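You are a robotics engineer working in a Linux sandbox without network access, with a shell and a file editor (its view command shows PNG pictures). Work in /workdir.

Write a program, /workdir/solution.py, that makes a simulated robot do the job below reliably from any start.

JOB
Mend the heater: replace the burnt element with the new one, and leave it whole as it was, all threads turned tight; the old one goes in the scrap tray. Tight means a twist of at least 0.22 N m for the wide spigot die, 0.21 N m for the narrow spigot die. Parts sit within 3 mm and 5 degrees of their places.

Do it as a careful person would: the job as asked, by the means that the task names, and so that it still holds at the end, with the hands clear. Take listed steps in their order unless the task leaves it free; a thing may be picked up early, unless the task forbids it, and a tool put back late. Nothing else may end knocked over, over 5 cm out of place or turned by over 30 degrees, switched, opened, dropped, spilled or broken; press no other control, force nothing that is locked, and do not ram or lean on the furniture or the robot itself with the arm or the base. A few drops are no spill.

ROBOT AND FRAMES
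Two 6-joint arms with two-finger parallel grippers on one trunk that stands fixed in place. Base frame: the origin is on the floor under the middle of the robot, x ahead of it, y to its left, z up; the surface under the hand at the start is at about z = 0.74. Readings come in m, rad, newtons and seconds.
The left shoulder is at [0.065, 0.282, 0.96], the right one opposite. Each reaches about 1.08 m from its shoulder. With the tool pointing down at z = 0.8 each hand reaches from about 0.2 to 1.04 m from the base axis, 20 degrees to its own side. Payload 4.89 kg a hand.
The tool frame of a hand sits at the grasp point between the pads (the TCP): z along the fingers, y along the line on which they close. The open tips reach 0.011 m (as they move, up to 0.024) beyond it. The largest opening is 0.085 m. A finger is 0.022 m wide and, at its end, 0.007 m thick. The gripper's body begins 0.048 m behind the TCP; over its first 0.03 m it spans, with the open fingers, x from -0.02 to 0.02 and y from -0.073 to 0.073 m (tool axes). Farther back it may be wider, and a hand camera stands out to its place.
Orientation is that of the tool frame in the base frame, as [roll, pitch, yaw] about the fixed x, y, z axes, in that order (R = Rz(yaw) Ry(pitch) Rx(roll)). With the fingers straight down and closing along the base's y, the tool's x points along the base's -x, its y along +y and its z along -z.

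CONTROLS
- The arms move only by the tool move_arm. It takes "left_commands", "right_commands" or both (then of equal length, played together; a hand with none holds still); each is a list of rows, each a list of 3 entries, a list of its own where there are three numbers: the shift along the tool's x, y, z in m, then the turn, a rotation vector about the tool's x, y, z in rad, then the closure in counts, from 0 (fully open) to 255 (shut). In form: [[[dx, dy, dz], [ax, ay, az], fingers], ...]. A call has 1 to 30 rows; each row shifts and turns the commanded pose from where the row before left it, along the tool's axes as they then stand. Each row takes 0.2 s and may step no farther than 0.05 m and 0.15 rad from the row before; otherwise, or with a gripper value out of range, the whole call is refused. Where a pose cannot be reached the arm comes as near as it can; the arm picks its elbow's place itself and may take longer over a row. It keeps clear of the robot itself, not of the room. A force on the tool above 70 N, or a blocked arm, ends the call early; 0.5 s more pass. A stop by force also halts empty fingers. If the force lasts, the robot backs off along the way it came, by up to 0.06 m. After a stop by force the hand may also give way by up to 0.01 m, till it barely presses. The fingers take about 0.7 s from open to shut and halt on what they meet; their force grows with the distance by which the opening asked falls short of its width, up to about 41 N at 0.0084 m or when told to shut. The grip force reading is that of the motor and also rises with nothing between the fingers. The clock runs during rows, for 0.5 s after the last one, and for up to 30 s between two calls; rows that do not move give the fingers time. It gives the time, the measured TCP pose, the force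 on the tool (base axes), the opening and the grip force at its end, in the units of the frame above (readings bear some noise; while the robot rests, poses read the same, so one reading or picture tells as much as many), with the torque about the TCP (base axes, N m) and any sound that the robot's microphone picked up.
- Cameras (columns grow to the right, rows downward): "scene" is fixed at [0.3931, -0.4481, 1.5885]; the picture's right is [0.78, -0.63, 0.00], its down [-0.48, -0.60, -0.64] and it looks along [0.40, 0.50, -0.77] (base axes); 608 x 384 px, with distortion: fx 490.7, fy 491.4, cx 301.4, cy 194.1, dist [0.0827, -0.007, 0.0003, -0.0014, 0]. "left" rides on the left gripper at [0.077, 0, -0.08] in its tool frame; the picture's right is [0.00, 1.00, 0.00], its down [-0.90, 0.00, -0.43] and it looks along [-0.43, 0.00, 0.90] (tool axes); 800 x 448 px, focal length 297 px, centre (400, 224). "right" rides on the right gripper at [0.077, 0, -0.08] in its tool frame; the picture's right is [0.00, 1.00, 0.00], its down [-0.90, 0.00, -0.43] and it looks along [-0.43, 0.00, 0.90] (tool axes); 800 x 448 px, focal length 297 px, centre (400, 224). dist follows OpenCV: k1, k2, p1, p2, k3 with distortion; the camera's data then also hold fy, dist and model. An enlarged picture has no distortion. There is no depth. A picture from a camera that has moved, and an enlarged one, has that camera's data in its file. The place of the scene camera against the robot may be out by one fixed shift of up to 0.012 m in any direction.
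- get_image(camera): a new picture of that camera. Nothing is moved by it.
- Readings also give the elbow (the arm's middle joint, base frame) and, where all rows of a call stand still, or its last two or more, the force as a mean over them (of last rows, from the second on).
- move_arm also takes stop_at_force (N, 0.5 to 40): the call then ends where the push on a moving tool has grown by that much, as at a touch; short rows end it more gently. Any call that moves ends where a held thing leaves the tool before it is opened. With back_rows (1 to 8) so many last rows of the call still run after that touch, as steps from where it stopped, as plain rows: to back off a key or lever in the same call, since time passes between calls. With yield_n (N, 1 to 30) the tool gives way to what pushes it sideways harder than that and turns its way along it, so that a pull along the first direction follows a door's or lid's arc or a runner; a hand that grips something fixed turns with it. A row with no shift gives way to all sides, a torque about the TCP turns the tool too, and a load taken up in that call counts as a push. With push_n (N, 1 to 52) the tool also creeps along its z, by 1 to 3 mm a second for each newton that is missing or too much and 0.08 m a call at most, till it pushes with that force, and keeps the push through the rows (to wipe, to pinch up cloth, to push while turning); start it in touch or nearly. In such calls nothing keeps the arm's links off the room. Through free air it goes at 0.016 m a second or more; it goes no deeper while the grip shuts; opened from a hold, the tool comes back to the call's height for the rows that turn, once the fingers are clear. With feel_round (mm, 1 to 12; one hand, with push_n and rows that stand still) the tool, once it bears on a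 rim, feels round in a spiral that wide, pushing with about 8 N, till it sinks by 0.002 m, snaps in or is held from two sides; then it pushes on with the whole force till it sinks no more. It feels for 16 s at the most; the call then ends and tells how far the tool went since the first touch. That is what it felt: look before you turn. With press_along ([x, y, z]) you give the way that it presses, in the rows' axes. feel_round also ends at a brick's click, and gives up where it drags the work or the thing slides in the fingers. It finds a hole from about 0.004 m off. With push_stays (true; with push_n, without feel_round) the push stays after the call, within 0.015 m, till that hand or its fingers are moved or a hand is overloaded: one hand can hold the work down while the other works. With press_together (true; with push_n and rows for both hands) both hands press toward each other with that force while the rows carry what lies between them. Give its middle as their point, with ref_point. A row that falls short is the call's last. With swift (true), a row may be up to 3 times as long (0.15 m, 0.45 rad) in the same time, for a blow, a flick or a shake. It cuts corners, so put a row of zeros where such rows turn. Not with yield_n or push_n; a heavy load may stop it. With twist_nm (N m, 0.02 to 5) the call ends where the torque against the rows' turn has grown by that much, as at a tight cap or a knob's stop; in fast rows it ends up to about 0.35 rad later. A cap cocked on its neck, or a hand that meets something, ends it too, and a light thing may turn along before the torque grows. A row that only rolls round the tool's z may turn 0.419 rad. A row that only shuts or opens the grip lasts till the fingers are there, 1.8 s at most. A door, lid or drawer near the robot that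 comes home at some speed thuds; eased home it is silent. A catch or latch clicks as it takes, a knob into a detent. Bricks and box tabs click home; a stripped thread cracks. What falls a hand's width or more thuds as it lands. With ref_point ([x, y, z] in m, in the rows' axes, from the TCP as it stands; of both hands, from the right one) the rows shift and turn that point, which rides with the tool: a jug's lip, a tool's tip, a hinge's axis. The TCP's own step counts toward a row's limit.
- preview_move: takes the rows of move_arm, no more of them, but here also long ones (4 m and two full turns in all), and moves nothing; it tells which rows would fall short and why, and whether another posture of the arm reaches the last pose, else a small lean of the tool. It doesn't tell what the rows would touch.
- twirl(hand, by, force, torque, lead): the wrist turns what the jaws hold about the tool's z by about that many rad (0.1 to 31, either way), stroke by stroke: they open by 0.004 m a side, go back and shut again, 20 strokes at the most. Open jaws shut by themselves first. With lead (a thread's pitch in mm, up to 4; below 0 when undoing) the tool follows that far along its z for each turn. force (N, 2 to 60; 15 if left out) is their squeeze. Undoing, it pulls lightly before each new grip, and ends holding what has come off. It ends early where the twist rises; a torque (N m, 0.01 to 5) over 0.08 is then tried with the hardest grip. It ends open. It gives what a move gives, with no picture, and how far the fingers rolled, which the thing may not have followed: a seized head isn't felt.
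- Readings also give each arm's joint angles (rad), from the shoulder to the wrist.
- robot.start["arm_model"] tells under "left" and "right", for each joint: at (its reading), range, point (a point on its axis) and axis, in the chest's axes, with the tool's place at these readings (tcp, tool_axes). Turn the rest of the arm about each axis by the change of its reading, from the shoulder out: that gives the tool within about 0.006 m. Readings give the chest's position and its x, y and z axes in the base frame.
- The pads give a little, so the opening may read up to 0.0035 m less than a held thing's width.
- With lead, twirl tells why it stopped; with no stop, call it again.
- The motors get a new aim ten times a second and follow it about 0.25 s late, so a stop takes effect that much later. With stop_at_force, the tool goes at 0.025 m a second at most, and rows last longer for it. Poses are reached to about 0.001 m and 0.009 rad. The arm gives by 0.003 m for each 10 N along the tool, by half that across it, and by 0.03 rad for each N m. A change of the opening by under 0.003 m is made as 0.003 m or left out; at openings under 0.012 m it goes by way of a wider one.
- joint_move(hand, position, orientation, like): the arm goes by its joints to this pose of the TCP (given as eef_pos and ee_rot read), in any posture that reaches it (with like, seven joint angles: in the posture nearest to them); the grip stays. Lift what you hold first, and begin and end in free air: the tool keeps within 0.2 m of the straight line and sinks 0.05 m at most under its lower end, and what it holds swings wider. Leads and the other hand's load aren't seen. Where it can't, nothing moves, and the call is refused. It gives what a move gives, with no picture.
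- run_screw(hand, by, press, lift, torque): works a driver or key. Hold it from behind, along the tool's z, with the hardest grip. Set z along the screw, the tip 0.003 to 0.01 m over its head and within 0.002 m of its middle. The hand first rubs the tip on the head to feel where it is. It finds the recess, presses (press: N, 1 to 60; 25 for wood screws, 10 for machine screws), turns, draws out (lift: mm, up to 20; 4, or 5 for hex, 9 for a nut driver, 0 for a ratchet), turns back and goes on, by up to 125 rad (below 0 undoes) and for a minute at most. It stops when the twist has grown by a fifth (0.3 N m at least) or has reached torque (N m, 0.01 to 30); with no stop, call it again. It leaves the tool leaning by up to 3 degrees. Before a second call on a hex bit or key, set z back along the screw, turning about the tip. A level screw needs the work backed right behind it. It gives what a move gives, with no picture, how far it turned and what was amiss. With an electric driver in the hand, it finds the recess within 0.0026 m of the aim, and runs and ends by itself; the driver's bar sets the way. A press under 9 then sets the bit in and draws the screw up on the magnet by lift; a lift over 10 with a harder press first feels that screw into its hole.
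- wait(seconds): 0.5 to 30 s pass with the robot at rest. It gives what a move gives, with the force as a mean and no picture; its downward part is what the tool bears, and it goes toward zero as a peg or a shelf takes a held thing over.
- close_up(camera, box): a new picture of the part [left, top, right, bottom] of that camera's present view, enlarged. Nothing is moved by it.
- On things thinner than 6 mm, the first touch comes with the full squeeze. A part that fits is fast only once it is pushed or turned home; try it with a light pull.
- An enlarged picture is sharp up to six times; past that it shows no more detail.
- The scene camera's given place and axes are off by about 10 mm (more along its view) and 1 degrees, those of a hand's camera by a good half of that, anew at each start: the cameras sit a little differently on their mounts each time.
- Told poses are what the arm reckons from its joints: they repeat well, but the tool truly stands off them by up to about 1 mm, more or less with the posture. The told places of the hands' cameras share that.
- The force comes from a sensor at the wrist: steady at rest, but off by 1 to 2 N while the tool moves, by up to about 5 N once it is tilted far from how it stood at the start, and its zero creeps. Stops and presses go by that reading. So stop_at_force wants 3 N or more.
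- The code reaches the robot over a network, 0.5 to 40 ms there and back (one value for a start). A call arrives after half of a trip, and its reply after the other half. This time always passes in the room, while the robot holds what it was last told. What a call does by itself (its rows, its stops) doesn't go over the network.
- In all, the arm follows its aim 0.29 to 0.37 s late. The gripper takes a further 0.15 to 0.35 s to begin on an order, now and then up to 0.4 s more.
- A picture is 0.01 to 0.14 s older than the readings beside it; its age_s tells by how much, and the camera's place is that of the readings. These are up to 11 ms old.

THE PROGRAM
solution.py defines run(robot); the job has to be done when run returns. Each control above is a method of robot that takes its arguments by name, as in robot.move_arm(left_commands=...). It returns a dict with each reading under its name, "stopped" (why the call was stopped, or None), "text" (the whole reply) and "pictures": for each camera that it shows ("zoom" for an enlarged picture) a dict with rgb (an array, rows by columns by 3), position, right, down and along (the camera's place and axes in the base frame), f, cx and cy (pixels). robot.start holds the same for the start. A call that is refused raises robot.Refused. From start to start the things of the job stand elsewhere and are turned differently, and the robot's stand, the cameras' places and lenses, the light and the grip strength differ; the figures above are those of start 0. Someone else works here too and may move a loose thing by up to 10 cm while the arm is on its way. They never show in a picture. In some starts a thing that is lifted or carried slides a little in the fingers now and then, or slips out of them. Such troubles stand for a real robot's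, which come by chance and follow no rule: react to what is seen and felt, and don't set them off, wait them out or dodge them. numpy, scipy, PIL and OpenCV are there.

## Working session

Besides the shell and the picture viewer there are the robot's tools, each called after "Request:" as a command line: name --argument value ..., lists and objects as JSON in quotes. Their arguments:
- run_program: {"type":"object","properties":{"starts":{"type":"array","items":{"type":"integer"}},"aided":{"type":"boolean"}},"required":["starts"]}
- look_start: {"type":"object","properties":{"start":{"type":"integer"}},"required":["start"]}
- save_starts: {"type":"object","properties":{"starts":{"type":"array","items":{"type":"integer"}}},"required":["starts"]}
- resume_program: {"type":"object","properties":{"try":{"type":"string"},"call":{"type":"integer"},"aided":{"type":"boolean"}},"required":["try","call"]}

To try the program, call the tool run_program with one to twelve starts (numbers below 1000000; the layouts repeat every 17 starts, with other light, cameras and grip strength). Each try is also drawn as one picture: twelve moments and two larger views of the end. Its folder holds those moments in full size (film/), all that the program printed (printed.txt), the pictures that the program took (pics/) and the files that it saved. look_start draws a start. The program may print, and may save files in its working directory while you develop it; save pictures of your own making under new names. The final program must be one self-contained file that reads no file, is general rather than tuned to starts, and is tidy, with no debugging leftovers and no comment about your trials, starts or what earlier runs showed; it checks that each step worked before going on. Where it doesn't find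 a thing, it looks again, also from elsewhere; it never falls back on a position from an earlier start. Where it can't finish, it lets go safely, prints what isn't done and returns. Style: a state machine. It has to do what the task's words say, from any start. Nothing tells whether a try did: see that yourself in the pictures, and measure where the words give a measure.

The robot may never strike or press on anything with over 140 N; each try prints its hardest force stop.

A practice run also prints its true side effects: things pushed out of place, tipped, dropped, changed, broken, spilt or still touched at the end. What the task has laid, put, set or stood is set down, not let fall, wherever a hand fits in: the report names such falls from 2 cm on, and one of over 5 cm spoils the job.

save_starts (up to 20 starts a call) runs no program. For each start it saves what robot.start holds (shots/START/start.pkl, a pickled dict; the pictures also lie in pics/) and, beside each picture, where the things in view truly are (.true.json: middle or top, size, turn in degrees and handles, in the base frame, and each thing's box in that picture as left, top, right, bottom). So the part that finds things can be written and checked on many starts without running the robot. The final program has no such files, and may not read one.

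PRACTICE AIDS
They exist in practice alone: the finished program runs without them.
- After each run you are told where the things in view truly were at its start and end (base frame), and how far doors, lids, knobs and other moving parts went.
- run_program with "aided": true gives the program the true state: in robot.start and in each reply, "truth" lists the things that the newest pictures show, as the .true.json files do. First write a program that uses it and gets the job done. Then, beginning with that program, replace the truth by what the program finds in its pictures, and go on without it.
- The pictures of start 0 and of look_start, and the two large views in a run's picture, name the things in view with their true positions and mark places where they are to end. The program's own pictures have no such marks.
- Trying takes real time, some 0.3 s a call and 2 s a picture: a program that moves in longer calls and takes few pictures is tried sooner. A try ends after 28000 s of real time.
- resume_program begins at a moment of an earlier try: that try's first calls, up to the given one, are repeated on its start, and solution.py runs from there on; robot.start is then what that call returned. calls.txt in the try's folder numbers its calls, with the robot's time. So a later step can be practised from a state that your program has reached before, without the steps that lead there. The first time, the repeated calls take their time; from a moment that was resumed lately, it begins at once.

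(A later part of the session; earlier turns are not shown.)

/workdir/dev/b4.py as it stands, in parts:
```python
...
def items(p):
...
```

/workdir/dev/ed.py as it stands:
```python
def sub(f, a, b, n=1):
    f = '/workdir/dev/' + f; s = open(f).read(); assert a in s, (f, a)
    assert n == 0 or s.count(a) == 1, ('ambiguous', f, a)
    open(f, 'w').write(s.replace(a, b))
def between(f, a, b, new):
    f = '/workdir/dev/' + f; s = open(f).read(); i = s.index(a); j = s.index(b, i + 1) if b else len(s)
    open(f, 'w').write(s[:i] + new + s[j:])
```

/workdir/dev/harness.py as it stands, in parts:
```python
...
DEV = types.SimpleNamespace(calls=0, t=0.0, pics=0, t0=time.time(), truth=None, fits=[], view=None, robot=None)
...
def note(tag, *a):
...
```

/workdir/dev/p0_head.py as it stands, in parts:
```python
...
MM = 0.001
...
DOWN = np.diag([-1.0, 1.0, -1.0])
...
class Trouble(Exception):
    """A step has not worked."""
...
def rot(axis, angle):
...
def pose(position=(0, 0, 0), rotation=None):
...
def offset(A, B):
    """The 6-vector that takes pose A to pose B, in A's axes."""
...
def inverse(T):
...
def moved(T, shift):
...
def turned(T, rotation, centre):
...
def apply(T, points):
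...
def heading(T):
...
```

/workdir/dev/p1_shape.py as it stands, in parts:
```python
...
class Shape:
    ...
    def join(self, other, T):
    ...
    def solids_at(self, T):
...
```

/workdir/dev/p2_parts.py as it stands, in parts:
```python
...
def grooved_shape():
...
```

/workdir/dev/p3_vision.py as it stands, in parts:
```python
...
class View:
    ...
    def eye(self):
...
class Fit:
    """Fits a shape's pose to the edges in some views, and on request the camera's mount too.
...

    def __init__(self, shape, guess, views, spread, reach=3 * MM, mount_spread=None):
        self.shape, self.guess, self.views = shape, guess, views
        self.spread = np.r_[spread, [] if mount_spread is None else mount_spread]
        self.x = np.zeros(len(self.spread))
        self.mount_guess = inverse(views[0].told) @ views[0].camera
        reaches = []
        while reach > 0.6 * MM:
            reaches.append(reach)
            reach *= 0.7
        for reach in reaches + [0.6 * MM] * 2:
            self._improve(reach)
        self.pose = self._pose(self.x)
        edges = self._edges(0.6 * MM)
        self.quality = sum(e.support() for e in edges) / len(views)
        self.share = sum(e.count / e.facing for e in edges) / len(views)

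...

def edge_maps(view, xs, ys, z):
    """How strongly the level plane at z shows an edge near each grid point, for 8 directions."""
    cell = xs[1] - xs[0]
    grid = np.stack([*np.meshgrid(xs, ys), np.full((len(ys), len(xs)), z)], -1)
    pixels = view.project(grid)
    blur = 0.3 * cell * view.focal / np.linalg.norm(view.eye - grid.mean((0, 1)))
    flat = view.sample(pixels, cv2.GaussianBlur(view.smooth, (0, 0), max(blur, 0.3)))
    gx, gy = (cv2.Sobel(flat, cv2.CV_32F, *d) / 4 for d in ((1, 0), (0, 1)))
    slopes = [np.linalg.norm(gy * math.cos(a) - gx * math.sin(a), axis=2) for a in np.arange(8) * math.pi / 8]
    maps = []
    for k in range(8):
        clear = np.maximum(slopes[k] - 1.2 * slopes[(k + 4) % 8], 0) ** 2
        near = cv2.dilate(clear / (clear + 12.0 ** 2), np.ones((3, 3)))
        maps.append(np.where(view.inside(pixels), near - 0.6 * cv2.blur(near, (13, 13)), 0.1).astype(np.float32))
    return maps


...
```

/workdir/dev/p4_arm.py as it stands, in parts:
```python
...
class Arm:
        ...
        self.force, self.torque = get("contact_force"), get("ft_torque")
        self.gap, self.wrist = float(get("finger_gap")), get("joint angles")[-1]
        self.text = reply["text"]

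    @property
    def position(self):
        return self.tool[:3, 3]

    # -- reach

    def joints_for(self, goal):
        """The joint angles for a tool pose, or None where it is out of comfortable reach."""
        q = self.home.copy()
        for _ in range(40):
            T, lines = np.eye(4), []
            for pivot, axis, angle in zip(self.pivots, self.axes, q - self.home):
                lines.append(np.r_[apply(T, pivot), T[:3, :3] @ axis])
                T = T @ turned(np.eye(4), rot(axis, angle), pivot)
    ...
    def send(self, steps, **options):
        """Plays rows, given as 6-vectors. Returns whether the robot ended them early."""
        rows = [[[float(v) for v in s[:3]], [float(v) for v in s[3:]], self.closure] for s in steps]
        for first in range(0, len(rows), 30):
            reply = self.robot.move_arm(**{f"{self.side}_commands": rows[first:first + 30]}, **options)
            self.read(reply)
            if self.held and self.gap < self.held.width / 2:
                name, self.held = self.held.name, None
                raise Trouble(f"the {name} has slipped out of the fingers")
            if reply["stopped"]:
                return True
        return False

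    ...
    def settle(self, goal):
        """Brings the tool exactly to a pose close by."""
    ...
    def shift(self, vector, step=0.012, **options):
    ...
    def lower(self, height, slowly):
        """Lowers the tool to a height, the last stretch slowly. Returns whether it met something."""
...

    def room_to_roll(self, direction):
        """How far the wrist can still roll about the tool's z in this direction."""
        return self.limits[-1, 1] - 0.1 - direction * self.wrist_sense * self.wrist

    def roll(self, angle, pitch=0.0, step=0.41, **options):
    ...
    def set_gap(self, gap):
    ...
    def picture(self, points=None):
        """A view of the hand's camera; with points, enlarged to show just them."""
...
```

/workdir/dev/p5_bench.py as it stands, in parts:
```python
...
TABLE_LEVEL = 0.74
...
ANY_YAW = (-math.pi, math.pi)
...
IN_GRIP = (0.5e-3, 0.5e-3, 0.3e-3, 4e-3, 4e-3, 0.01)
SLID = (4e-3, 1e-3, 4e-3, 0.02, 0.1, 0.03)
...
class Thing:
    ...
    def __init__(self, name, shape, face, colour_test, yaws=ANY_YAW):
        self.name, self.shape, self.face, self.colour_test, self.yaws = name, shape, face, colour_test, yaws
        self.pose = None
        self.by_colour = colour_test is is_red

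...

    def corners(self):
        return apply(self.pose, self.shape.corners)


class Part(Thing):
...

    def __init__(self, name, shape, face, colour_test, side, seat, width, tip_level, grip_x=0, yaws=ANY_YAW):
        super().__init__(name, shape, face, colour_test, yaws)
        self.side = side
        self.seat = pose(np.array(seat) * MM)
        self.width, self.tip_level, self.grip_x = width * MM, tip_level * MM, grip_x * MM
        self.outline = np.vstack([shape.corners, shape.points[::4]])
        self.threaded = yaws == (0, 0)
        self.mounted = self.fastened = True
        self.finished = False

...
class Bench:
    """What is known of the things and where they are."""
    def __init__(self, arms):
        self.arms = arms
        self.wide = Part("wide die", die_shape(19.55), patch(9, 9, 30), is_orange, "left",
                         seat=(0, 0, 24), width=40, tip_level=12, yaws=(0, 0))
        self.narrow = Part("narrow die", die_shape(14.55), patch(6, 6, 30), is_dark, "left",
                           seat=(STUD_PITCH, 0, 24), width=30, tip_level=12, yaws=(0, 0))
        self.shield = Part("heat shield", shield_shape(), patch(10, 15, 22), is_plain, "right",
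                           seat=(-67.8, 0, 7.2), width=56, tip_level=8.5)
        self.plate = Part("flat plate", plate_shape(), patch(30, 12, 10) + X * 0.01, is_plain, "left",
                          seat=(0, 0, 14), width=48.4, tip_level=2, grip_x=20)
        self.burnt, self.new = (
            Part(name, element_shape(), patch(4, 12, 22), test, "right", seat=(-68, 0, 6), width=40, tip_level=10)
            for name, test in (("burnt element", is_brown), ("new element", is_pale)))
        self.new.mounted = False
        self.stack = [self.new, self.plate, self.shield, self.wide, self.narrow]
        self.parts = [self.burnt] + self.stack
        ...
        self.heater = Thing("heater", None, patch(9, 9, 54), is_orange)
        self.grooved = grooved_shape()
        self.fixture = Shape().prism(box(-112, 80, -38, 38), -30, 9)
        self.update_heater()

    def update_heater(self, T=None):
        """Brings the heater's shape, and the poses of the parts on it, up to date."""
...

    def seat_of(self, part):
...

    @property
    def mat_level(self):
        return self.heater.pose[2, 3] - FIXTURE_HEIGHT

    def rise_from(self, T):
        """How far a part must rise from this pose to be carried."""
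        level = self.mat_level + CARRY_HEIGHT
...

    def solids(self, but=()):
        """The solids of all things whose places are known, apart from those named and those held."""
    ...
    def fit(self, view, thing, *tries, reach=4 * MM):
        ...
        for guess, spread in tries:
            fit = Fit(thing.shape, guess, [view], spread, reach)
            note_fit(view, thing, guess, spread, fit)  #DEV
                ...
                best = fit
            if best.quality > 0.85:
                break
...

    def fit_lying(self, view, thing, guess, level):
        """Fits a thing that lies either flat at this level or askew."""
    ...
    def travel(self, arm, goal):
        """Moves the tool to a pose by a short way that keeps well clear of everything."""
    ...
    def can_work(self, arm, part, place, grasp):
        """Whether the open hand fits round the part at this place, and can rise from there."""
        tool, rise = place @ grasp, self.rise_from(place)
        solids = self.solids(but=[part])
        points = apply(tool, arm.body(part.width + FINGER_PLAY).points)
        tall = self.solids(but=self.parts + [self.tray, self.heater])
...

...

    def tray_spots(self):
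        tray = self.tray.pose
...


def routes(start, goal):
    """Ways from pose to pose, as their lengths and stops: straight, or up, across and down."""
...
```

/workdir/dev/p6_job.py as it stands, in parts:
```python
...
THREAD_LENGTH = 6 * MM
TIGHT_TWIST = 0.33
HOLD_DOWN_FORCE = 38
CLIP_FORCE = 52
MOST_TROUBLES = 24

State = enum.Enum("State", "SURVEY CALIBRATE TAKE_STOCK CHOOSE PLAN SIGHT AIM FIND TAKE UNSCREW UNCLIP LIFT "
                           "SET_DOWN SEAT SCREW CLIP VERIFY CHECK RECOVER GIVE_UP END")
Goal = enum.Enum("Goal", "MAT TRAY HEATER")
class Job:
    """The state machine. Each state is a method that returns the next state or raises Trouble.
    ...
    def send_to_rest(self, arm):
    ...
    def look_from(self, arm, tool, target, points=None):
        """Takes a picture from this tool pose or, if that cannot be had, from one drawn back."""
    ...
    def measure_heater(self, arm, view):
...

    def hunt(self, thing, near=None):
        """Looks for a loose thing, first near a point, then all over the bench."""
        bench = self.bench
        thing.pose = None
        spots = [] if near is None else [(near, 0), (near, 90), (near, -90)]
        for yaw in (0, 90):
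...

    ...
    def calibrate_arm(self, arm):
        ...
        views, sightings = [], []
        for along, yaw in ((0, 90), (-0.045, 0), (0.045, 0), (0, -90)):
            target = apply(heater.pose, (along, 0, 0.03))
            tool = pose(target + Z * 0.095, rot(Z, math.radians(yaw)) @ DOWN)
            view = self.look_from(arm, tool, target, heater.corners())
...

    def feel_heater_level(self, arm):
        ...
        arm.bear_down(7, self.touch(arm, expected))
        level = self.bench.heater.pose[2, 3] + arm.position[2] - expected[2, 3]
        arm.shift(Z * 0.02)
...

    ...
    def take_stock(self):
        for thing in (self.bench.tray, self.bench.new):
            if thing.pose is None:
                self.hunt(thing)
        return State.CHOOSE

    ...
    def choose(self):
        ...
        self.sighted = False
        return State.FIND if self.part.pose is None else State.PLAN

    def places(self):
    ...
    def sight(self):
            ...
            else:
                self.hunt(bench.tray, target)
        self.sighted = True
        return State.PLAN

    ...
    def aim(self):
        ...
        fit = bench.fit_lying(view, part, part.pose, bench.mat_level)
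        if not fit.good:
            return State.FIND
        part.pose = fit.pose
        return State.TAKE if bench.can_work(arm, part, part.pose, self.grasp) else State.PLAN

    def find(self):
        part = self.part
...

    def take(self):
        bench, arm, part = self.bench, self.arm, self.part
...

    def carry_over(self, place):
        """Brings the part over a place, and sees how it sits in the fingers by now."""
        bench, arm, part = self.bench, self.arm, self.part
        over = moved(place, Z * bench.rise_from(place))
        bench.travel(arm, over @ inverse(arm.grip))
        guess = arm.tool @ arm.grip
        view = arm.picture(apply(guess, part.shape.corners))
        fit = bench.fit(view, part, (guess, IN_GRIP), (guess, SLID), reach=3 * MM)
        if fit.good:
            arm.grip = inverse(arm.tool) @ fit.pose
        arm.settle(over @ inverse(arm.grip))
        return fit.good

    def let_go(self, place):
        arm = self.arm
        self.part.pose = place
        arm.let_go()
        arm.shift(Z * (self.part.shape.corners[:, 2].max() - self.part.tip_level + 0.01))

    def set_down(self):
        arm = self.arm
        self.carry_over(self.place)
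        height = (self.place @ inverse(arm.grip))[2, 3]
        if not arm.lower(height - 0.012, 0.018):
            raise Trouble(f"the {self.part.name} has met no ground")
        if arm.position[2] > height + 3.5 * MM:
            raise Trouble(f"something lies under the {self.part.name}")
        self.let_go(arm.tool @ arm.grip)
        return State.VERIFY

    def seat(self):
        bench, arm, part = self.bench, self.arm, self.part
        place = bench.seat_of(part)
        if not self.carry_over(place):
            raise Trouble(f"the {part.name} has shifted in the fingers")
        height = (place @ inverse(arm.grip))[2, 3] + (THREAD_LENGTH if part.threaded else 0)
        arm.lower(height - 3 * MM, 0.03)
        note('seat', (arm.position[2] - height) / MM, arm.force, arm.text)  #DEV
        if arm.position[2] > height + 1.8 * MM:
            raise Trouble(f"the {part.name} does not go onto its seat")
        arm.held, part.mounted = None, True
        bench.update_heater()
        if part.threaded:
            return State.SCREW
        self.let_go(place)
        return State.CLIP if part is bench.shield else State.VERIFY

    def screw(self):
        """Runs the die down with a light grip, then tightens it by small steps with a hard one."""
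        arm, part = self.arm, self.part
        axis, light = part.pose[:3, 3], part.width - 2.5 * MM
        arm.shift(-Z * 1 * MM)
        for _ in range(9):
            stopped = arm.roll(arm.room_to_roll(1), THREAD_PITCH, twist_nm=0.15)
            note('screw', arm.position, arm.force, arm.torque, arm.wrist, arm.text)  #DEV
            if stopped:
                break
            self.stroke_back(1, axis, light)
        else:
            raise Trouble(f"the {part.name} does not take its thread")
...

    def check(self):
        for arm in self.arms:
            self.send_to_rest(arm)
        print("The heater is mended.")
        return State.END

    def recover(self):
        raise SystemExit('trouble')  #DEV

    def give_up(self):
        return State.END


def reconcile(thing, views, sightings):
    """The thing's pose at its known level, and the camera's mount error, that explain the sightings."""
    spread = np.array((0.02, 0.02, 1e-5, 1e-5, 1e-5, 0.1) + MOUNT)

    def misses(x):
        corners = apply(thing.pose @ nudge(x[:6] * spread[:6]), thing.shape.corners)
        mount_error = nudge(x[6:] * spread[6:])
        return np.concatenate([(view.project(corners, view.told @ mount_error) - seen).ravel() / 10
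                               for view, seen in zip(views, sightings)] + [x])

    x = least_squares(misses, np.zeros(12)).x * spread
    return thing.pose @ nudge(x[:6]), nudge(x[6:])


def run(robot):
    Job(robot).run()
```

View /tmp/a.png

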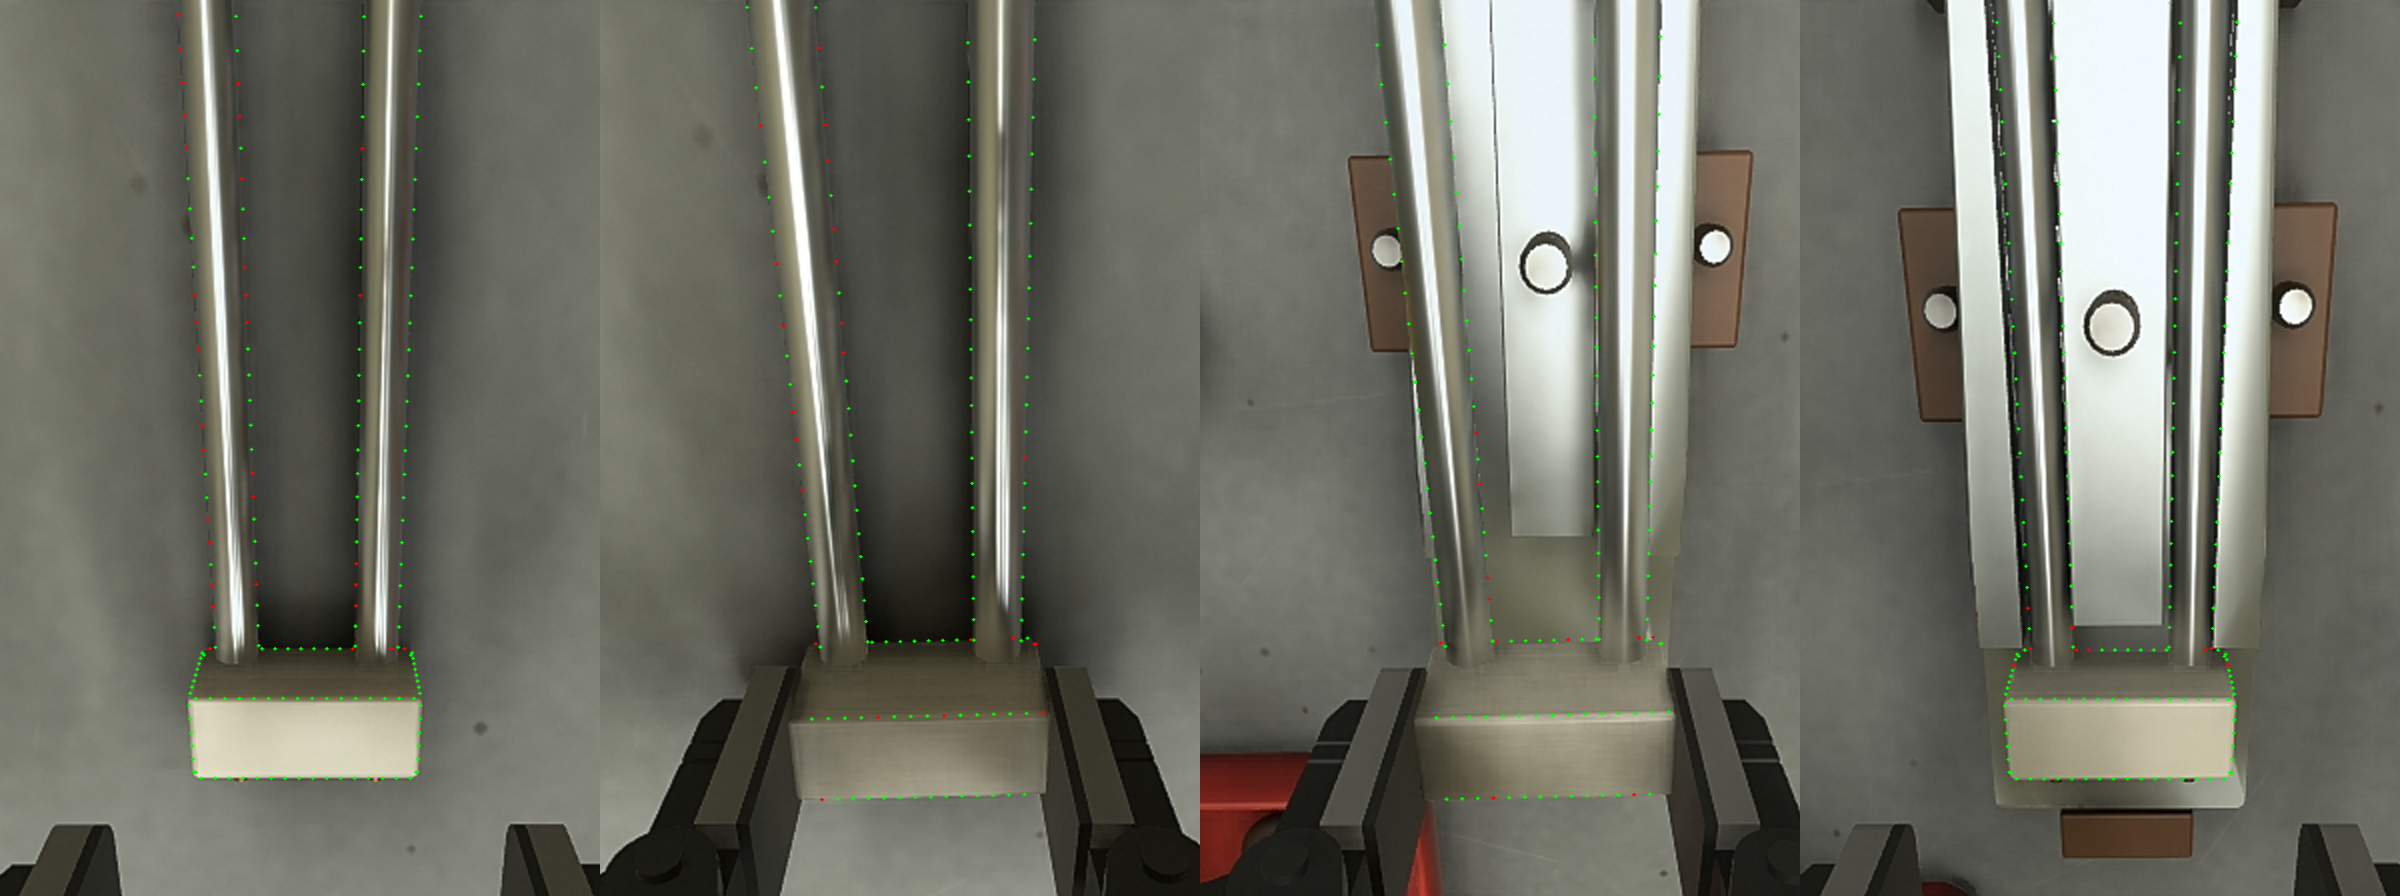

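```bash
cd /workdir/dev; python3 - <<'EOF'
from ed import *
# ---- vision: restarts
sub('p3_vision.py', 'reach=3 * MM, mount_spread=None):', 'reach=3 * MM, mount_spread=None, start=None):')
sub('p3_vision.py', 'self.x = np.zeros(len(self.spread))\n        self.mount_guess', 'self.x = np.zeros(len(self.spread)) if start is None else start\n        self.mount_guess')
sub('p3_vision.py', '''def edge_maps(''', '''def thorough_fit(shape, guess, views, spread, reach):
    """The best of several fits from slightly different starts, since glints can mislead one."""
    fits = [Fit(shape, guess, views, spread, reach)]
    if 0.2 < fits[0].quality < 0.85:
        kicks = np.diag(np.minimum(spread, (0, 1.5 * MM, 0, 0, 0, 0.025)))[[1, 5]]
        starts = [np.zeros(6)] + [fits[0].x + side * kick for kick in kicks for side in (-1, 1)]
        fits += [Fit(shape, guess, views, spread, 2 * MM, start=start) for start in starts]
    return max(fits, key=lambda fit: fit.quality + 0.02 * (fit is fits[0]))


def edge_maps(''')
sub('p5_bench.py', 'fit = Fit(thing.shape, guess, [view], spread, reach)', 'fit = thorough_fit(thing.shape, guess, [view], spread, reach)')
sub('p5_bench.py', '''            if best.quality > 0.85:''', '''            if best.quality > 0.8:''')
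# ---- arm
sub('p4_arm.py', '''    def room_to_roll(''', '''    def feel_round(self):
        """Lets a part that bears on a rim feel round for its hole and sink in."""
        down = [float(v) for v in -self.tool[2, :3]]
        self.send([np.zeros(6)] * 3, push_n=8, feel_round=3, press_along=down)

    def room_to_roll(''')
sub('p4_arm.py', '''                name, self.held = self.held.name, None
                raise Trouble(f"the {name} has slipped out of the fingers")
''', '''                raise Trouble(f"the {self.held.name} has slipped out of the fingers")
''')
sub('p4_arm.py', '''            if self.held and self.gap < self.held.width / 2:''', '''            if self.has_lost_part:''')
sub('p4_arm.py', '''    # -- reach
''', '''    @property
    def has_lost_part(self):
        return self.held is not None and self.gap < self.held.width / 2

    # -- reach
''')
sub('p5_bench.py', '''    def tray_spots(self):''', '''    def avoid(self, part, place):
        """Keeps off a place on the mat from now on."""
        self.no_go += part.shape.solids_at(place)

    def tray_spots(self):''')
sub('p5_bench.py', '''        solids = self.solids(but=[part])
        yaws''', '''        solids = self.solids(but=[part]) + self.no_go
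        yaws''')
sub('p5_bench.py', '''        self.grooved = grooved_shape()
''', '''        self.grooved = grooved_shape()
        self.no_go = []
''')
sub('p5_bench.py', '''        self.pose = None
        self.by_colour''', '''        self.pose = self.lost_at = None
        self.by_colour''')
sub('p5_bench.py', '''    def corners(self):''', '''    def lose(self):
        self.pose, self.lost_at = None, self.corners().mean(0)

    def corners(self):''')
# ---- job
sub('p6_job.py', '''    def hunt(self, thing, near=None):
        """Looks for a loose thing, first near a point, then all over the bench."""
        bench = self.bench
        thing.pose = None
''', '''    def hunt(self, thing):
        """Looks for a loose thing, first near where it was lost, then all over the bench."""
        bench, near = self.bench, thing.lost_at
''')
sub('p6_job.py', '''                self.hunt(bench.tray, target)''', '''                bench.tray.lose()
                return State.TAKE_STOCK''')
sub('p6_job.py', '''        for thing in (self.bench.tray, self.bench.new):
            if thing.pose is None:
                self.hunt(thing)
''', '''        for thing in [self.bench.tray] + self.bench.parts:
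            if thing.pose is None:
                self.hunt(thing)
''')
sub('p6_job.py', 'return State.FIND if self.part.pose is None else State.PLAN', 'return State.PLAN')
sub('p6_job.py', '''        if not fit.good:
            return State.FIND
        part.pose = fit.pose
        return State.TAKE''', '''        if not fit.good:
            part.lose()
            return State.TAKE_STOCK
        part.pose = fit.pose
        return State.TAKE''')
between('p6_job.py', '    def find(self):', '    def take(self):', '')
sub('p6_job.py', 'SIGHT AIM FIND TAKE', 'SIGHT AIM TAKE')
sub('p6_job.py', '''            if not fit.good:
                return State.FIND
''', '''            if not fit.good:
                part.lose()
                return State.TAKE_STOCK
''')
sub('p6_job.py', '''        for along, yaw in ((0, 90), (-0.045, 0), (0.045, 0), (0, -90)):
            target = apply(heater.pose, (along, 0, 0.03))
            tool = pose(target + Z * 0.095, rot(Z, math.radians(yaw)) @ DOWN)''', '''        for along, yaw, height in ((0, 90, 95), (-0.045, 0, 140), (0.045, 0, 95), (0, 0, 52), (0, -90, 75)):
            target = apply(heater.pose, (along, 0, 0.03))
            tool = pose(target + Z * height * MM, rot(Z, math.radians(yaw)) @ DOWN)''')
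sub('p6_job.py', 'level = self.bench.heater.pose[2, 3] + arm.position[2] - expected[2, 3]', 'level = self.bench.heater.pose[2, 3] + arm.position[2] - expected[2, 3] + PAD_GIVE')
sub('p6_job.py', 'TIGHT_TWIST = 0.33\n', 'TIGHT_TWIST = 0.33\nPAD_GIVE = 0.6 * MM\n')
between('p6_job.py', '    def carry_over(self, place):', '    def let_go(self, place):', '''    def carry_over(self, place):
        """Brings the part over a place, and sees how it sits in the fingers by now."""
        bench, arm, part = self.bench, self.arm, self.part
        over = moved(place, Z * bench.rise_from(place))
        bench.travel(arm, over @ inverse(arm.grip))
        guess = arm.tool @ arm.grip
        view = arm.picture(apply(guess, part.shape.corners))
        fit = bench.fit(view, part, (guess, IN_GRIP), (guess, SLID), reach=3 * MM)
        if fit.quality < 0.55:
            slides = [(arm.tool @ slide @ arm.grip, SLID) for slide in slides_in_fingers()]
            fit = bench.fit(view, part, (guess, IN_GRIP), *slides)
        if fit.good:
            arm.grip = inverse(arm.tool) @ fit.pose
            if part.threaded:
                arm.grip = arm.grip @ pose(rotation=rot(Z, heading(guess) - heading(fit.pose)))
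            arm.settle(over @ inverse(arm.grip))
        return fit.good

''')
sub('p5_bench.py', '''def routes(start, goal):''', '''def slides_in_fingers():
    """Ways in which a part may have slid and swung between the pads, in the tool frame."""
    for pitch, x, z in itertools.product((0, 0.15, -0.15, 0.3, -0.3), (0, 7, -7), (0, 7)):
        yield moved(turned(np.eye(4), rot(Y, pitch), Z * 0.015), np.array([x, 0, z]) * MM)


def routes(start, goal):''')
between('p6_job.py', '    def set_down(self):', '    def screw(self):', '''    def set_down(self):
        bench, arm, part = self.bench, self.arm, self.part
        seen = self.carry_over(self.place)
        if self.goal is Goal.TRAY:
            fit = bench.fit_lying(arm.picture(), bench.tray, bench.tray.pose, bench.mat_level)
            if not fit.good or np.linalg.norm(offset(bench.tray.pose, fit.pose)[:3]) > 5 * MM:
                bench.tray.lose()
                raise Trouble("the scrap tray has been moved")
        height = (self.place @ inverse(arm.grip))[2, 3]
        if not arm.lower(height - 0.012, 0.018):
            raise Trouble(f"the {part.name} has met no ground")
        if seen and arm.position[2] > height + 5 * MM:
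            bench.avoid(part, self.place)
            raise Trouble(f"something lies under the {part.name}")
        self.let_go(arm.tool @ arm.grip)
        return State.VERIFY

    def seat(self):
        bench, arm, part = self.bench, self.arm, self.part
        place = bench.seat_of(part)
        if not self.carry_over(place):
            raise Trouble(f"the {part.name} cannot be made out in the fingers")
        if part.threaded and np.linalg.norm(apply(arm.grip, [(0, 0, 0), (0, 0, 0.03)])[:, :2], axis=1).max() > 1.5 * MM:
            raise Trouble(f"the {part.name} has shifted in the fingers")
        height = (place @ inverse(arm.grip))[2, 3] + part.stands_proud
        arm.lower(height - 3 * MM, 0.03)
        note('seat', (arm.position[2] - height) / MM, arm.force, arm.text)  #DEV
        if arm.position[2] > height + 1.2 * MM:
            arm.feel_round()
            note('felt', (arm.position[2] - height) / MM, arm.position, arm.force, arm.text)  #DEV
        if arm.position[2] > height + 1.2 * MM:
            raise Trouble(f"the {part.name} does not go onto its seat")
        arm.held, part.mounted = None, True
        bench.update_heater()
        if part.threaded:
            return State.SCREW
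        self.let_go(place)
        return State.CLIP if part is bench.shield else State.VERIFY

''')
sub('p5_bench.py', "grip_x=0, yaws=ANY_YAW):", "grip_x=0, stands_proud=0,\n                 yaws=ANY_YAW):")
sub('p5_bench.py', "        self.outline = np.vstack([shape.corners", "        self.stands_proud = stands_proud * MM\n        self.outline = np.vstack([shape.corners")
sub('p5_bench.py', "tip_level=12, yaws=(0, 0))", "tip_level=12, stands_proud=6, yaws=(0, 0))", 0)
sub('p5_bench.py', "width=56, tip_level=8.5)", "width=56, tip_level=8.5, stands_proud=1.5)")
sub('p6_job.py', '''        axis, light = part.pose[:3, 3], part.width - 2.5 * MM
''', '''        axis, light = arm.position.copy(), part.width - 2.5 * MM
''')
between('p6_job.py', '    def check(self):', 'def reconcile', '''    def check(self):
        """A last look at the heater and into the tray."""
        bench, arm = self.bench, self.right
        arm.set_gap(0.085)
        target = apply(bench.heater.pose, (0, 0, 0.03))
        self.measure_heater(arm, self.look_from(arm, pose(target + Z * 0.095, DOWN), target, bench.heater.corners()))
        for arm in self.arms:
            self.send_to_rest(arm)
        print("The heater is mended.")
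        return State.END

    def recover(self):
        """Frees the hands, and has anything that is no longer sure looked for anew."""
        bench, part = self.bench, self.part
        for arm in sorted(self.arms, key=lambda a: a is self.arm):
            arm.send([np.zeros(6)] * 3) if not arm.has_lost_part else None
            if arm.has_lost_part:
                part.pose, arm.held = arm.tool @ arm.grip, None
                part.lose()
            if arm.held is None and arm.position[2] < TABLE_LEVEL + 0.13:
                if arm.gap > 0.01:
                    arm.let_go()
                arm.shift(Z * (TABLE_LEVEL + 0.13 - arm.position[2]))
        arm = self.arm
        if arm.held:
            part.pose = arm.tool @ arm.grip
            arm.shift(Z * bench.rise_from(part.pose), step=8 * MM)
            self.goal, self.grasp = Goal.MAT, inverse(arm.grip)
            for self.place in self.places():
                if bench.can_work(arm, part, self.place, self.grasp):
                    return State.SET_DOWN
            return State.GIVE_UP
        if bench.heater.pose is None:
            return State.SURVEY
        return State.CALIBRATE

    def give_up(self):
        for arm in self.arms:
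            try:
                if arm.held:
                    arm.lower(TABLE_LEVEL, 0.1)
                    arm.let_go()
                    arm.shift(Z * 0.06)
                self.send_to_rest(arm)
            except (Trouble, arm.robot.Refused) as trouble:
                print(trouble)
        print("Not done:", ", ".join(part.name for part in self.bench.parts if not part.finished) or "the last check")
        return State.END


''')
sub('p6_job.py', 'MOST_TROUBLES = 24', 'MOST_TROUBLES = 6')
EOF
cat > x1.py <<'EOF'
def renew(job):
    old = job.bench; new = Bench(job.arms)
    for a, b in zip(old.parts + [old.tray, old.leaflet, old.heater], new.parts + [new.tray, new.leaflet, new.heater]):
        keep = {k: a.__dict__[k] for k in ('pose', 'mounted', 'fastened', 'finished', 'lost_at') if k in a.__dict__}
        a.__dict__.update(b.__dict__); a.__dict__.update(keep)
    for k, v in new.__dict__.items():
        if k not in old.__dict__ or k in ('grooved', 'fixture'): old.__dict__[k] = v
    old.update_heater()
    for k, v in Job(DEV.robot).__dict__.items(): job.__dict__.setdefault(k, v)

def on_resume(job, state):
    renew(job)

def on_state(job, state):
    if state is State.VERIFY and job.part is job.bench.narrow and job.goal is Goal.HEATER:
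        arm = job.arm
        arm.shift(-Z * 0.028); arm.roll(min(arm.room_to_roll(1) - 1.5, -0.01))
        zero = arm.torque[2]; arm.set_gap(0)
        for k in range(14):
            arm.roll(0.01); note('retighten', arm.wrist, arm.torque[2] - zero, arm.text)
            if arm.torque[2] - zero > 0.42: break
        arm.let_go(); zero = arm.torque[2]; arm.set_gap(0)
        for k in range(16):
            arm.roll(-0.01); note('undo', arm.wrist, arm.torque[2] - zero, arm.text)
        arm.let_go(); zero = arm.torque[2]; arm.set_gap(0)
        for k in range(40):
            arm.roll(0.03); note('strip', arm.wrist, arm.torque[2] - zero, arm.text)
            if 'crack' in arm.text: break
        arm.let_go(); arm.shift(Z * 0.028)
EOF
python3 build.py dev runs/011_start1/ck/398_SEAT.pkl /workdir/dev/x1.py; head -3 ../runs/011_start1/calls.txt; tail -n 3 ../runs/011_start1/calls.txt
```

```text
1774 lines
1 0.1 s get_image
2 3.4 s move_arm
3 5.8 s move_arm
402 601.0 s move_arm
403 601.9 s move_arm
404 604.4 s move_arm
```

Request:
resume_program --try "011_start1" --call 398 --aided true

```text
start 1: the program ran to its end; ended at 596 s after 0 calls; force stops 0; side effects: rw wide is still touched; picture: runs/012_start1/film.png
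truly, at the start (base frame, m): element middle [0.747, -0.241, 0.76], turned 87.0 degrees; flat plate half middle [0.684, 0.063, 0.799], turned -90.0 degrees; perforated heat shield middle [0.684, -0.028, 0.799], turned -90.0 degrees; wide spigot die middle [0.684, 0.04, 0.819], turned -90.0 degrees; narrow spigot die middle [0.684, 0.106, 0.819], turned -90.0 degrees; burnt element middle [0.684, 0.047, 0.796], turned -90.0 degrees; scrap top [0.599, -0.203, 0.754], turned -90.0 degrees; scrap tray middle [0.599, -0.203, 0.762], turned -90.0 degrees; grooved plate half middle [0.684, 0.041, 0.797], turned -90.0 degrees; rework kit board middle [0.694, 0.042, 0.765], turned -90.0 degrees; rework kit leaflet middle [0.977, 0.079, 0.873], turned -90.0 degrees
truly, at the end (base frame, m): element middle [0.684, 0.048, 0.796], turned -90.0 degrees; flat plate half middle [0.684, 0.063, 0.799], turned -90.0 degrees; perforated heat shield middle [0.683, -0.028, 0.799], turned -91.0 degrees; wide spigot die middle [0.58, 0.025, 0.8], turned 164.0 degrees; narrow spigot die middle [0.594, 0.1, 0.765], turned 163.0 degrees; burnt element middle [0.6, -0.2, 0.764], turned -90.0 degrees; scrap top [0.599, -0.203, 0.754], turned -90.0 degrees; grooved plate half middle [0.684, 0.041, 0.797], turned -90.0 degrees; rework kit board middle [0.694, 0.042, 0.765], turned -90.0 degrees; scrap tray middle [0.599, -0.203, 0.762], turned -90.0 degrees; rework kit leaflet middle [0.977, 0.079, 0.873], turned -90.0 degrees
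Traceback (most recent call last):
  File "solution.py", line 1734, in run
    if 'on_resume' in globals(): state = on_resume(job, state) or state
                                         ~~~~~~~~~^^^^^^^^^^^^
  File "solution.py", line 1757, in on_resume
    renew(job)
    ~~~~~^^^^^
  File "solution.py", line 1754, in renew
    for k, v in Job(DEV.robot).__dict__.items(): job.__dict__.setdefault(k, v)
                ~~~^^^^^^^^^^^
  File "solution.py", line 1114, in __init__
    self.left, self.right = self.arms = [Arm(robot, "left"), Arm(robot, "right")]
                                         ~~~^^^^^^^^^^^^^^^
  File "solution.py", line 599, in __init__
    self.first_picture = start["pictures"][side]
                         ~~~~~~~~~~~~~~~~~^^^^^^
KeyError: 'left'
done: calls 398 sim 0.0 real 368
```

```bash
cd /workdir/runs/012_start1; cat printed.txt | cut -c1-250
```

```text
Traceback (most recent call last):
  File "solution.py", line 1734, in run
    if 'on_resume' in globals(): state = on_resume(job, state) or state
                                         ~~~~~~~~~^^^^^^^^^^^^
  File "solution.py", line 1757, in on_resume
    renew(job)
    ~~~~~^^^^^
  File "solution.py", line 1754, in renew
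    for k, v in Job(DEV.robot).__dict__.items(): job.__dict__.setdefault(k, v)
                ~~~^^^^^^^^^^^
  File "solution.py", line 1114, in __init__
    self.left, self.right = self.arms = [Arm(robot, "left"), Arm(robot, "right")]
                                         ~~~^^^^^^^^^^^^^^^
  File "solution.py", line 599, in __init__
    self.first_picture = start["pictures"][side]
                         ~~~~~~~~~~~~~~~~~^^^^^^
KeyError: 'left'
done: calls 398 sim 0.0 real 368
```

```bash
cd /workdir/dev; sed -i '/Job(DEV.robot).__dict__/d' x1.py; python3 build.py dev runs/011_start1/ck/398_SEAT.pkl /workdir/dev/x1.py
```

```text
1773 lines
```

Request:
resume_program --try "011_start1" --call 398 --aided true

```text
start 1: the program ran to its end; ended at 861 s after 188 calls; force stops 0; side effects: none; picture: runs/013_start1/film.png
truly, at the start (base frame, m): element middle [0.747, -0.241, 0.76], turned 87.0 degrees; flat plate half middle [0.684, 0.063, 0.799], turned -90.0 degrees; perforated heat shield middle [0.684, -0.028, 0.799], turned -90.0 degrees; wide spigot die middle [0.684, 0.04, 0.819], turned -90.0 degrees; narrow spigot die middle [0.684, 0.106, 0.819], turned -90.0 degrees; burnt element middle [0.684, 0.047, 0.796], turned -90.0 degrees; scrap top [0.599, -0.203, 0.754], turned -90.0 degrees; scrap tray middle [0.599, -0.203, 0.762], turned -90.0 degrees; grooved plate half middle [0.684, 0.041, 0.797], turned -90.0 degrees; rework kit board middle [0.694, 0.042, 0.765], turned -90.0 degrees; rework kit leaflet middle [0.977, 0.079, 0.873], turned -90.0 degrees
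truly, at the end (base frame, m): element middle [0.684, 0.048, 0.796], turned -91.0 degrees; flat plate half middle [0.684, 0.064, 0.799], turned -91.0 degrees; perforated heat shield middle [0.682, -0.027, 0.799], turned -91.0 degrees; wide spigot die middle [0.683, 0.041, 0.819], turned 156.0 degrees; narrow spigot die middle [0.684, 0.107, 0.819], turned 131.0 degrees; burnt element middle [0.6, -0.2, 0.764], turned -90.0 degrees; scrap top [0.599, -0.203, 0.754], turned -90.0 degrees; scrap tray middle [0.599, -0.203, 0.762], turned -90.0 degrees; grooved plate half middle [0.683, 0.042, 0.797], turned -91.0 degrees
e amount asked; the commanded pose is now the measured one
      tighten -1.463 -0.01 
      tighten -1.475 0.18 
      tighten -1.478 0.15 
      tighten -1.487 0.27 
      tighten -1.492 0.37 
[511 t781 r329] VERIFY narrow die HEATER left
      retighten -1.459 0.22 
      retighten -1.468 0.28 
      retighten -1.471 0.43 
      undo -1.482 -0.19 
      undo -1.47 -0.18 
      undo -1.468 -0.23 
      undo -1.464 -0.49 
      undo -1.45 -0.5 
      undo -1.438 -0.46 
      undo -1.431 -0.46 
      undo -1.415 -0.42 
      undo -1.408 -0.4 
      undo -1.4 -0.39 
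      undo -1.382 -0.37 
      undo -1.374 -0.34 
      undo -1.365 -0.31 
      undo -1.356 -0.3 
      undo -1.346 -0.27 
      undo -1.335 -0.23 
      strip -1.346 0.2 
      strip -1.372 0.34 
      strip -1.405 0.39 
      strip -1.426 0.44 
      strip -1.457 0.46 
      strip -1.487 0.51 
      strip -1.513 0.54 
      strip -1.55 0.57 
      strip -1.576 0.6 
      strip -1.602 0.61 
      strip -1.637 0.55 
      strip -1.669 0.5 
      strip -1.7 0.48 
      strip -1.73 0.47 
      strip -1.758 0.46 
      strip -1.792 0.41 
      strip -1.826 0.4 
      strip -1.855 0.3 
      strip -1.881 0.33 
      strip -1.911 0.41 
      strip -1.943 0.5 
      strip -1.97 0.54 
      strip -1.997 0.6 
      strip -2.025 0.67 
      strip -2.063 0.5 
      strip -2.089 0.48 
      strip -2.119 0.47 
      strip -2.15 0.44 
      strip -2.18 0.39 
      strip -2.213 0.4 
      strip -2.246 0.29 
      strip -2.274 0.33 
      strip -2.304 0.36 
      strip -2.328 0.42 
      strip -2.36 0.49 
      strip -2.386 0.57 
      strip -2.41 0.61 
      strip -2.449 0.57 
      strip -2.477 0.53 
      strip -2.512 0.49 
      truth flat plate half [0.684, 0.064, 0.799] -91.0 0 [0.794, 0.804]
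      truth perforated heat shield [0.682, -0.027, 0.799] -91.0 0 [0.787, 0.81]
      truth wide spigot die [0.683, 0.041, 0.819] 156.0 0 [0.804, 0.834]
      truth narrow spigot die [0.684, 0.107, 0.819] 131.0 0 [0.804, 0.834]
      truth grooved plate half [0.683, 0.042, 0.797] -91.0 0 [0.78, 0.814]
      fit p56 narrow die    ON_SEAT    q0.52 s0.84 (683.9 107.0 803.5 | 0.1 0.6 -0.0) d=[ 0.4  0.5  0.8  1.  10.5 -0. ] col=[43 41 36]
[581 t847 r495] CHOOSE narrow die HEATER left
[581 t847 r495] CHECK narrow die HEATER left
      fit p57 heater        IN_FIXTURE q0.77 s1.00 (683.1 40.7 779.4 | -0.0 0.0 89.2) d=[ 0.3 -0.5  0.  -0.   0.  -1.4] col=[136 103  44]
The heater is mended.
done: calls 586 sim 860.7 real 507
```

```bash
cd /workdir/runs/013_start1; cat printed.txt | cut -c1-250
```

```text
[398 t0 r1] SEAT wide die HEATER left
      truth element [0.684, 0.048, 0.796] -90.0 0 [0.784, 0.808]
      truth flat plate half [0.684, 0.063, 0.799] -90.0 0 [0.794, 0.804]
      truth perforated heat shield [0.683, -0.028, 0.799] -91.0 0 [0.787, 0.81]
      truth wide spigot die [0.684, 0.041, 0.836] 164.0 0 [0.82, 0.851]
      truth narrow spigot die [0.594, 0.1, 0.765] 163.0 0 [0.75, 0.78]
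      truth burnt element [0.6, -0.2, 0.764] -90.0 0 [0.752, 0.776]
      truth grooved plate half [0.684, 0.041, 0.797] -90.0 0 [0.78, 0.814]
      truth rework kit board [0.694, 0.042, 0.765] -90.0 0 [0.74, 0.789]
      truth scrap tray [0.599, -0.203, 0.762] -90.0 0 [0.75, 0.775]
      truth rework kit leaflet [0.977, 0.079, 0.873] -90.0 0 [0.74, 1.005]
      fit p50 wide die      IN_GRIP    q0.58 s0.76 (682.1 41.5 819.3 | 0.0 0.1 -0.1) d=[ 0.2 -0.1  0.1  0.  -0.6 -0. ] col=[80 60 28]
      fit p50 wide die      SLID       q0.60 s0.76 (682.1 41.5 819.3 | -0.0 -0.2 -0.1) d=[ 0.3 -0.1  0.2 -0.1 -5.  -0. ] col=[80 60 28]
      seat -1.1292 [-1.1  1.  -0.1] stopped in row 11 (left hand): the force on the tool changed by as much as was asked; the commanded pose now lies on the row's line, as far along as the tool got
[404 t605 r16] SCREW wide die HEATER left
      screw [0.683  0.0403 0.8418] [-0.2  0.4  2.5] [-0.08 -0.06  0.05] -2.95 
      screw [0.6824 0.0402 0.8399] [-0.1 -0.9  2.3] [-0.14 -0.06  0.05] -2.957 
      screw [0.6827 0.0402 0.839 ] [-0.6  0.3  3.4] [ 0.18 -0.14  0.04] -2.953 
      screw [0.6835 0.0406 0.8373] [0.3 1.3 2.6] [-0.22  0.02  0.05] -2.951 
      screw [0.6837 0.0396 0.8368] [ 2.5 -1.8  1.4] [-0.29 -0.04 -0.3 ] -1.349 stopped in row 13 (left hand): the torque grew by the amount asked; the commanded pose is now the measured one
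      tighten -1.297 -0.01 
      tighten -1.307 0.24 
      tighten -1.314 0.33 
      tighten -1.316 0.3 
      tighten -1.328 0.33 
      tighten -1.333 0.39 
[442 t671 r154] VERIFY wide die HEATER left
      truth element [0.684, 0.048, 0.796] -91.0 0 [0.784, 0.808]
      truth flat plate half [0.684, 0.063, 0.799] -91.0 0 [0.794, 0.804]
      truth wide spigot die [0.684, 0.04, 0.819] 156.0 0 [0.804, 0.834]
      truth grooved plate half [0.684, 0.041, 0.797] -91.0 0 [0.78, 0.814]
      fit p51 wide die      ON_SEAT    q0.67 s0.83 (683.0 41.5 803.0 | -0.2 0.4 0.0) d=[ 0.7  0.5  0.3 -2.9  6.5  0. ] col=[164 121  52]
[444 t672 r155] CHOOSE wide die HEATER left
[444 t672 r155] PLAN narrow die HEATER left
[444 t672 r156] SIGHT narrow die HEATER left
      fit p52 heater        IN_FIXTURE q0.72 s0.98 (682.6 40.4 778.7 | -0.0 0.0 89.3) d=[-0.6 -0.3  0.  -0.   0.  -6.7] col=[184 139  60]
[447 t677 r160] PLAN narrow die HEATER left
[447 t677 r160] AIM narrow die HEATER left
      fit p53 narrow die    LEVEL      q0.65 s1.00 (592.2 100.7 749.0 | -0.0 -0.0 -0.2) d=[-1.4  0.   0.3 -0.1 -0.2 -0. ] col=[48 46 38]
      fit p53 narrow die    ASKEW      q0.67 s1.00 (592.1 100.6 749.4 | -0.1 -0.4 -0.2) d=[ -1.5  -0.    3.4   3.9 -18.3  -0. ] col=[48 45 37]
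[450 t681 r164] TAKE narrow die HEATER left
      fit p54 narrow die    LEVEL      q0.74 s0.68 (591.9 100.7 748.7 | -0.0 -0.0 -0.2) d=[-0.3  0.1  0.  -0.  -0.2  0. ] col=[39 35 27]
      fit p54 narrow die    ASKEW      q0.74 s0.68 (591.9 100.7 748.9 | -0.0 -0.4 -0.2) d=[-0.3  0.  -0.1 -0.3 -6.  -0. ] col=[39 35 27]
[460 t692 r176] LIFT narrow die HEATER left
[462 t696 r180] SEAT narrow die HEATER left
      truth narrow spigot die [0.685, 0.106, 0.835] 163.0 0 [0.82, 0.85]
      fit p55 narrow die    IN_GRIP    q0.62 s0.68 (683.9 106.3 818.5 | -0.0 -0.0 -0.2) d=[ 0.1  0.1  0.1 -0.1 -0.1 -0. ] col=[36 32 24]
      fit p55 narrow die    SLID       q0.65 s0.68 (683.8 106.3 818.7 | -0.0 -0.2 -0.2) d=[ 0.1  0.1  0.3 -0.  -3.7 -0. ] col=[36 32 24]
      seat 1.595 [-0.9  0.5 -1. ] stopped in row 10 (left hand): the force on the tool changed by as much as was asked; the commanded pose now lies on the row's line, as far along as the tool got
      !! call 469 the left tool went since the first touch: [-0.0014, 0.0011, -0.0002] | stopped in row 3 (left hand): it sank and bears again, or is held from two sides; the commanded pose is now the measured one
      felt -0.905 [0.6824 0.1073 0.8437] [-1.  -1.  -0.6] the left tool went since the first touch: [-0.0014, 0.0011, -0.0002] | stopped in row 3 (left hand): it sank and bears again, or is held from two sides; the commanded pose is now the measured 
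[469 t712 r213] SCREW narrow die HEATER left
      screw [0.6834 0.1067 0.843 ] [ 2.5 -4.2  3.2] [0.12 0.   0.04] -2.95 
      screw [0.6823 0.1066 0.8411] [-0.1  0.3 -0.5] [-0.08 -0.1   0.05] -2.948 
      screw [0.6821 0.1069 0.8405] [-0.6 -0.7  2. ] [-0.15 -0.06  0.04] -2.953 
      screw [0.6822 0.1068 0.8384] [ 0.2 -1.4  1.7] [-0.17 -0.04  0.02] -2.96 
      screw [0.6828 0.1065 0.8378] [-0.5  2.9 -0.5] [-0.08  0.07 -0.3 ] -1.85 stopped in row 14 (left hand): the torque grew by the amount asked; the commanded pose is now the measured one
      tighten -1.463 -0.01 
      tighten -1.475 0.18 
      tighten -1.478 0.15 
      tighten -1.487 0.27 
      tighten -1.492 0.37 
[511 t781 r329] VERIFY narrow die HEATER left
      retighten -1.459 0.22 
      retighten -1.468 0.28 
      retighten -1.471 0.43 
      undo -1.482 -0.19 
      undo -1.47 -0.18 
      undo -1.468 -0.23 
      undo -1.464 -0.49 
      undo -1.45 -0.5 
      undo -1.438 -0.46 
      undo -1.431 -0.46 
      undo -1.415 -0.42 
      undo -1.408 -0.4 
      undo -1.4 -0.39 
      undo -1.382 -0.37 
      undo -1.374 -0.34 
      undo -1.365 -0.31 
      undo -1.356 -0.3 
      undo -1.346 -0.27 
      undo -1.335 -0.23 
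      strip -1.346 0.2 
      strip -1.372 0.34 
      strip -1.405 0.39 
      strip -1.426 0.44 
      strip -1.457 0.46 
      strip -1.487 0.51 
      strip -1.513 0.54 
      strip -1.55 0.57 
      strip -1.576 0.6 
      strip -1.602 0.61 
      strip -1.637 0.55 
      strip -1.669 0.5 
      strip -1.7 0.48 
      strip -1.73 0.47 
      strip -1.758 0.46 
      strip -1.792 0.41 
      strip -1.826 0.4 
      strip -1.855 0.3 
      strip -1.881 0.33 
      strip -1.911 0.41 
      strip -1.943 0.5 
      strip -1.97 0.54 
      strip -1.997 0.6 
      strip -2.025 0.67 
      strip -2.063 0.5 
      strip -2.089 0.48 
      strip -2.119 0.47 
      strip -2.15 0.44 
      strip -2.18 0.39 
      strip -2.213 0.4 
      strip -2.246 0.29 
      strip -2.274 0.33 
      strip -2.304 0.36 
      strip -2.328 0.42 
      strip -2.36 0.49 
      strip -2.386 0.57 
      strip -2.41 0.61 
      strip -2.449 0.57 
      strip -2.477 0.53 
      strip -2.512 0.49 
      truth flat plate half [0.684, 0.064, 0.799] -91.0 0 [0.794, 0.804]
      truth perforated heat shield [0.682, -0.027, 0.799] -91.0 0 [0.787, 0.81]
      truth wide spigot die [0.683, 0.041, 0.819] 156.0 0 [0.804, 0.834]
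      truth narrow spigot die [0.684, 0.107, 0.819] 131.0 0 [0.804, 0.834]
      truth grooved plate half [0.683, 0.042, 0.797] -91.0 0 [0.78, 0.814]
      fit p56 narrow die    ON_SEAT    q0.52 s0.84 (683.9 107.0 803.5 | 0.1 0.6 -0.0) d=[ 0.4  0.5  0.8  1.  10.5 -0. ] col=[43 41 36]
[581 t847 r495] CHOOSE narrow die HEATER left
[581 t847 r495] CHECK narrow die HEATER left
      fit p57 heater        IN_FIXTURE q0.77 s1.00 (683.1 40.7 779.4 | -0.0 0.0 89.2) d=[ 0.3 -0.5  0.  -0.   0.  -1.4] col=[136 103  44]
The heater is mended.
done: calls 586 sim 860.7 real 507
```

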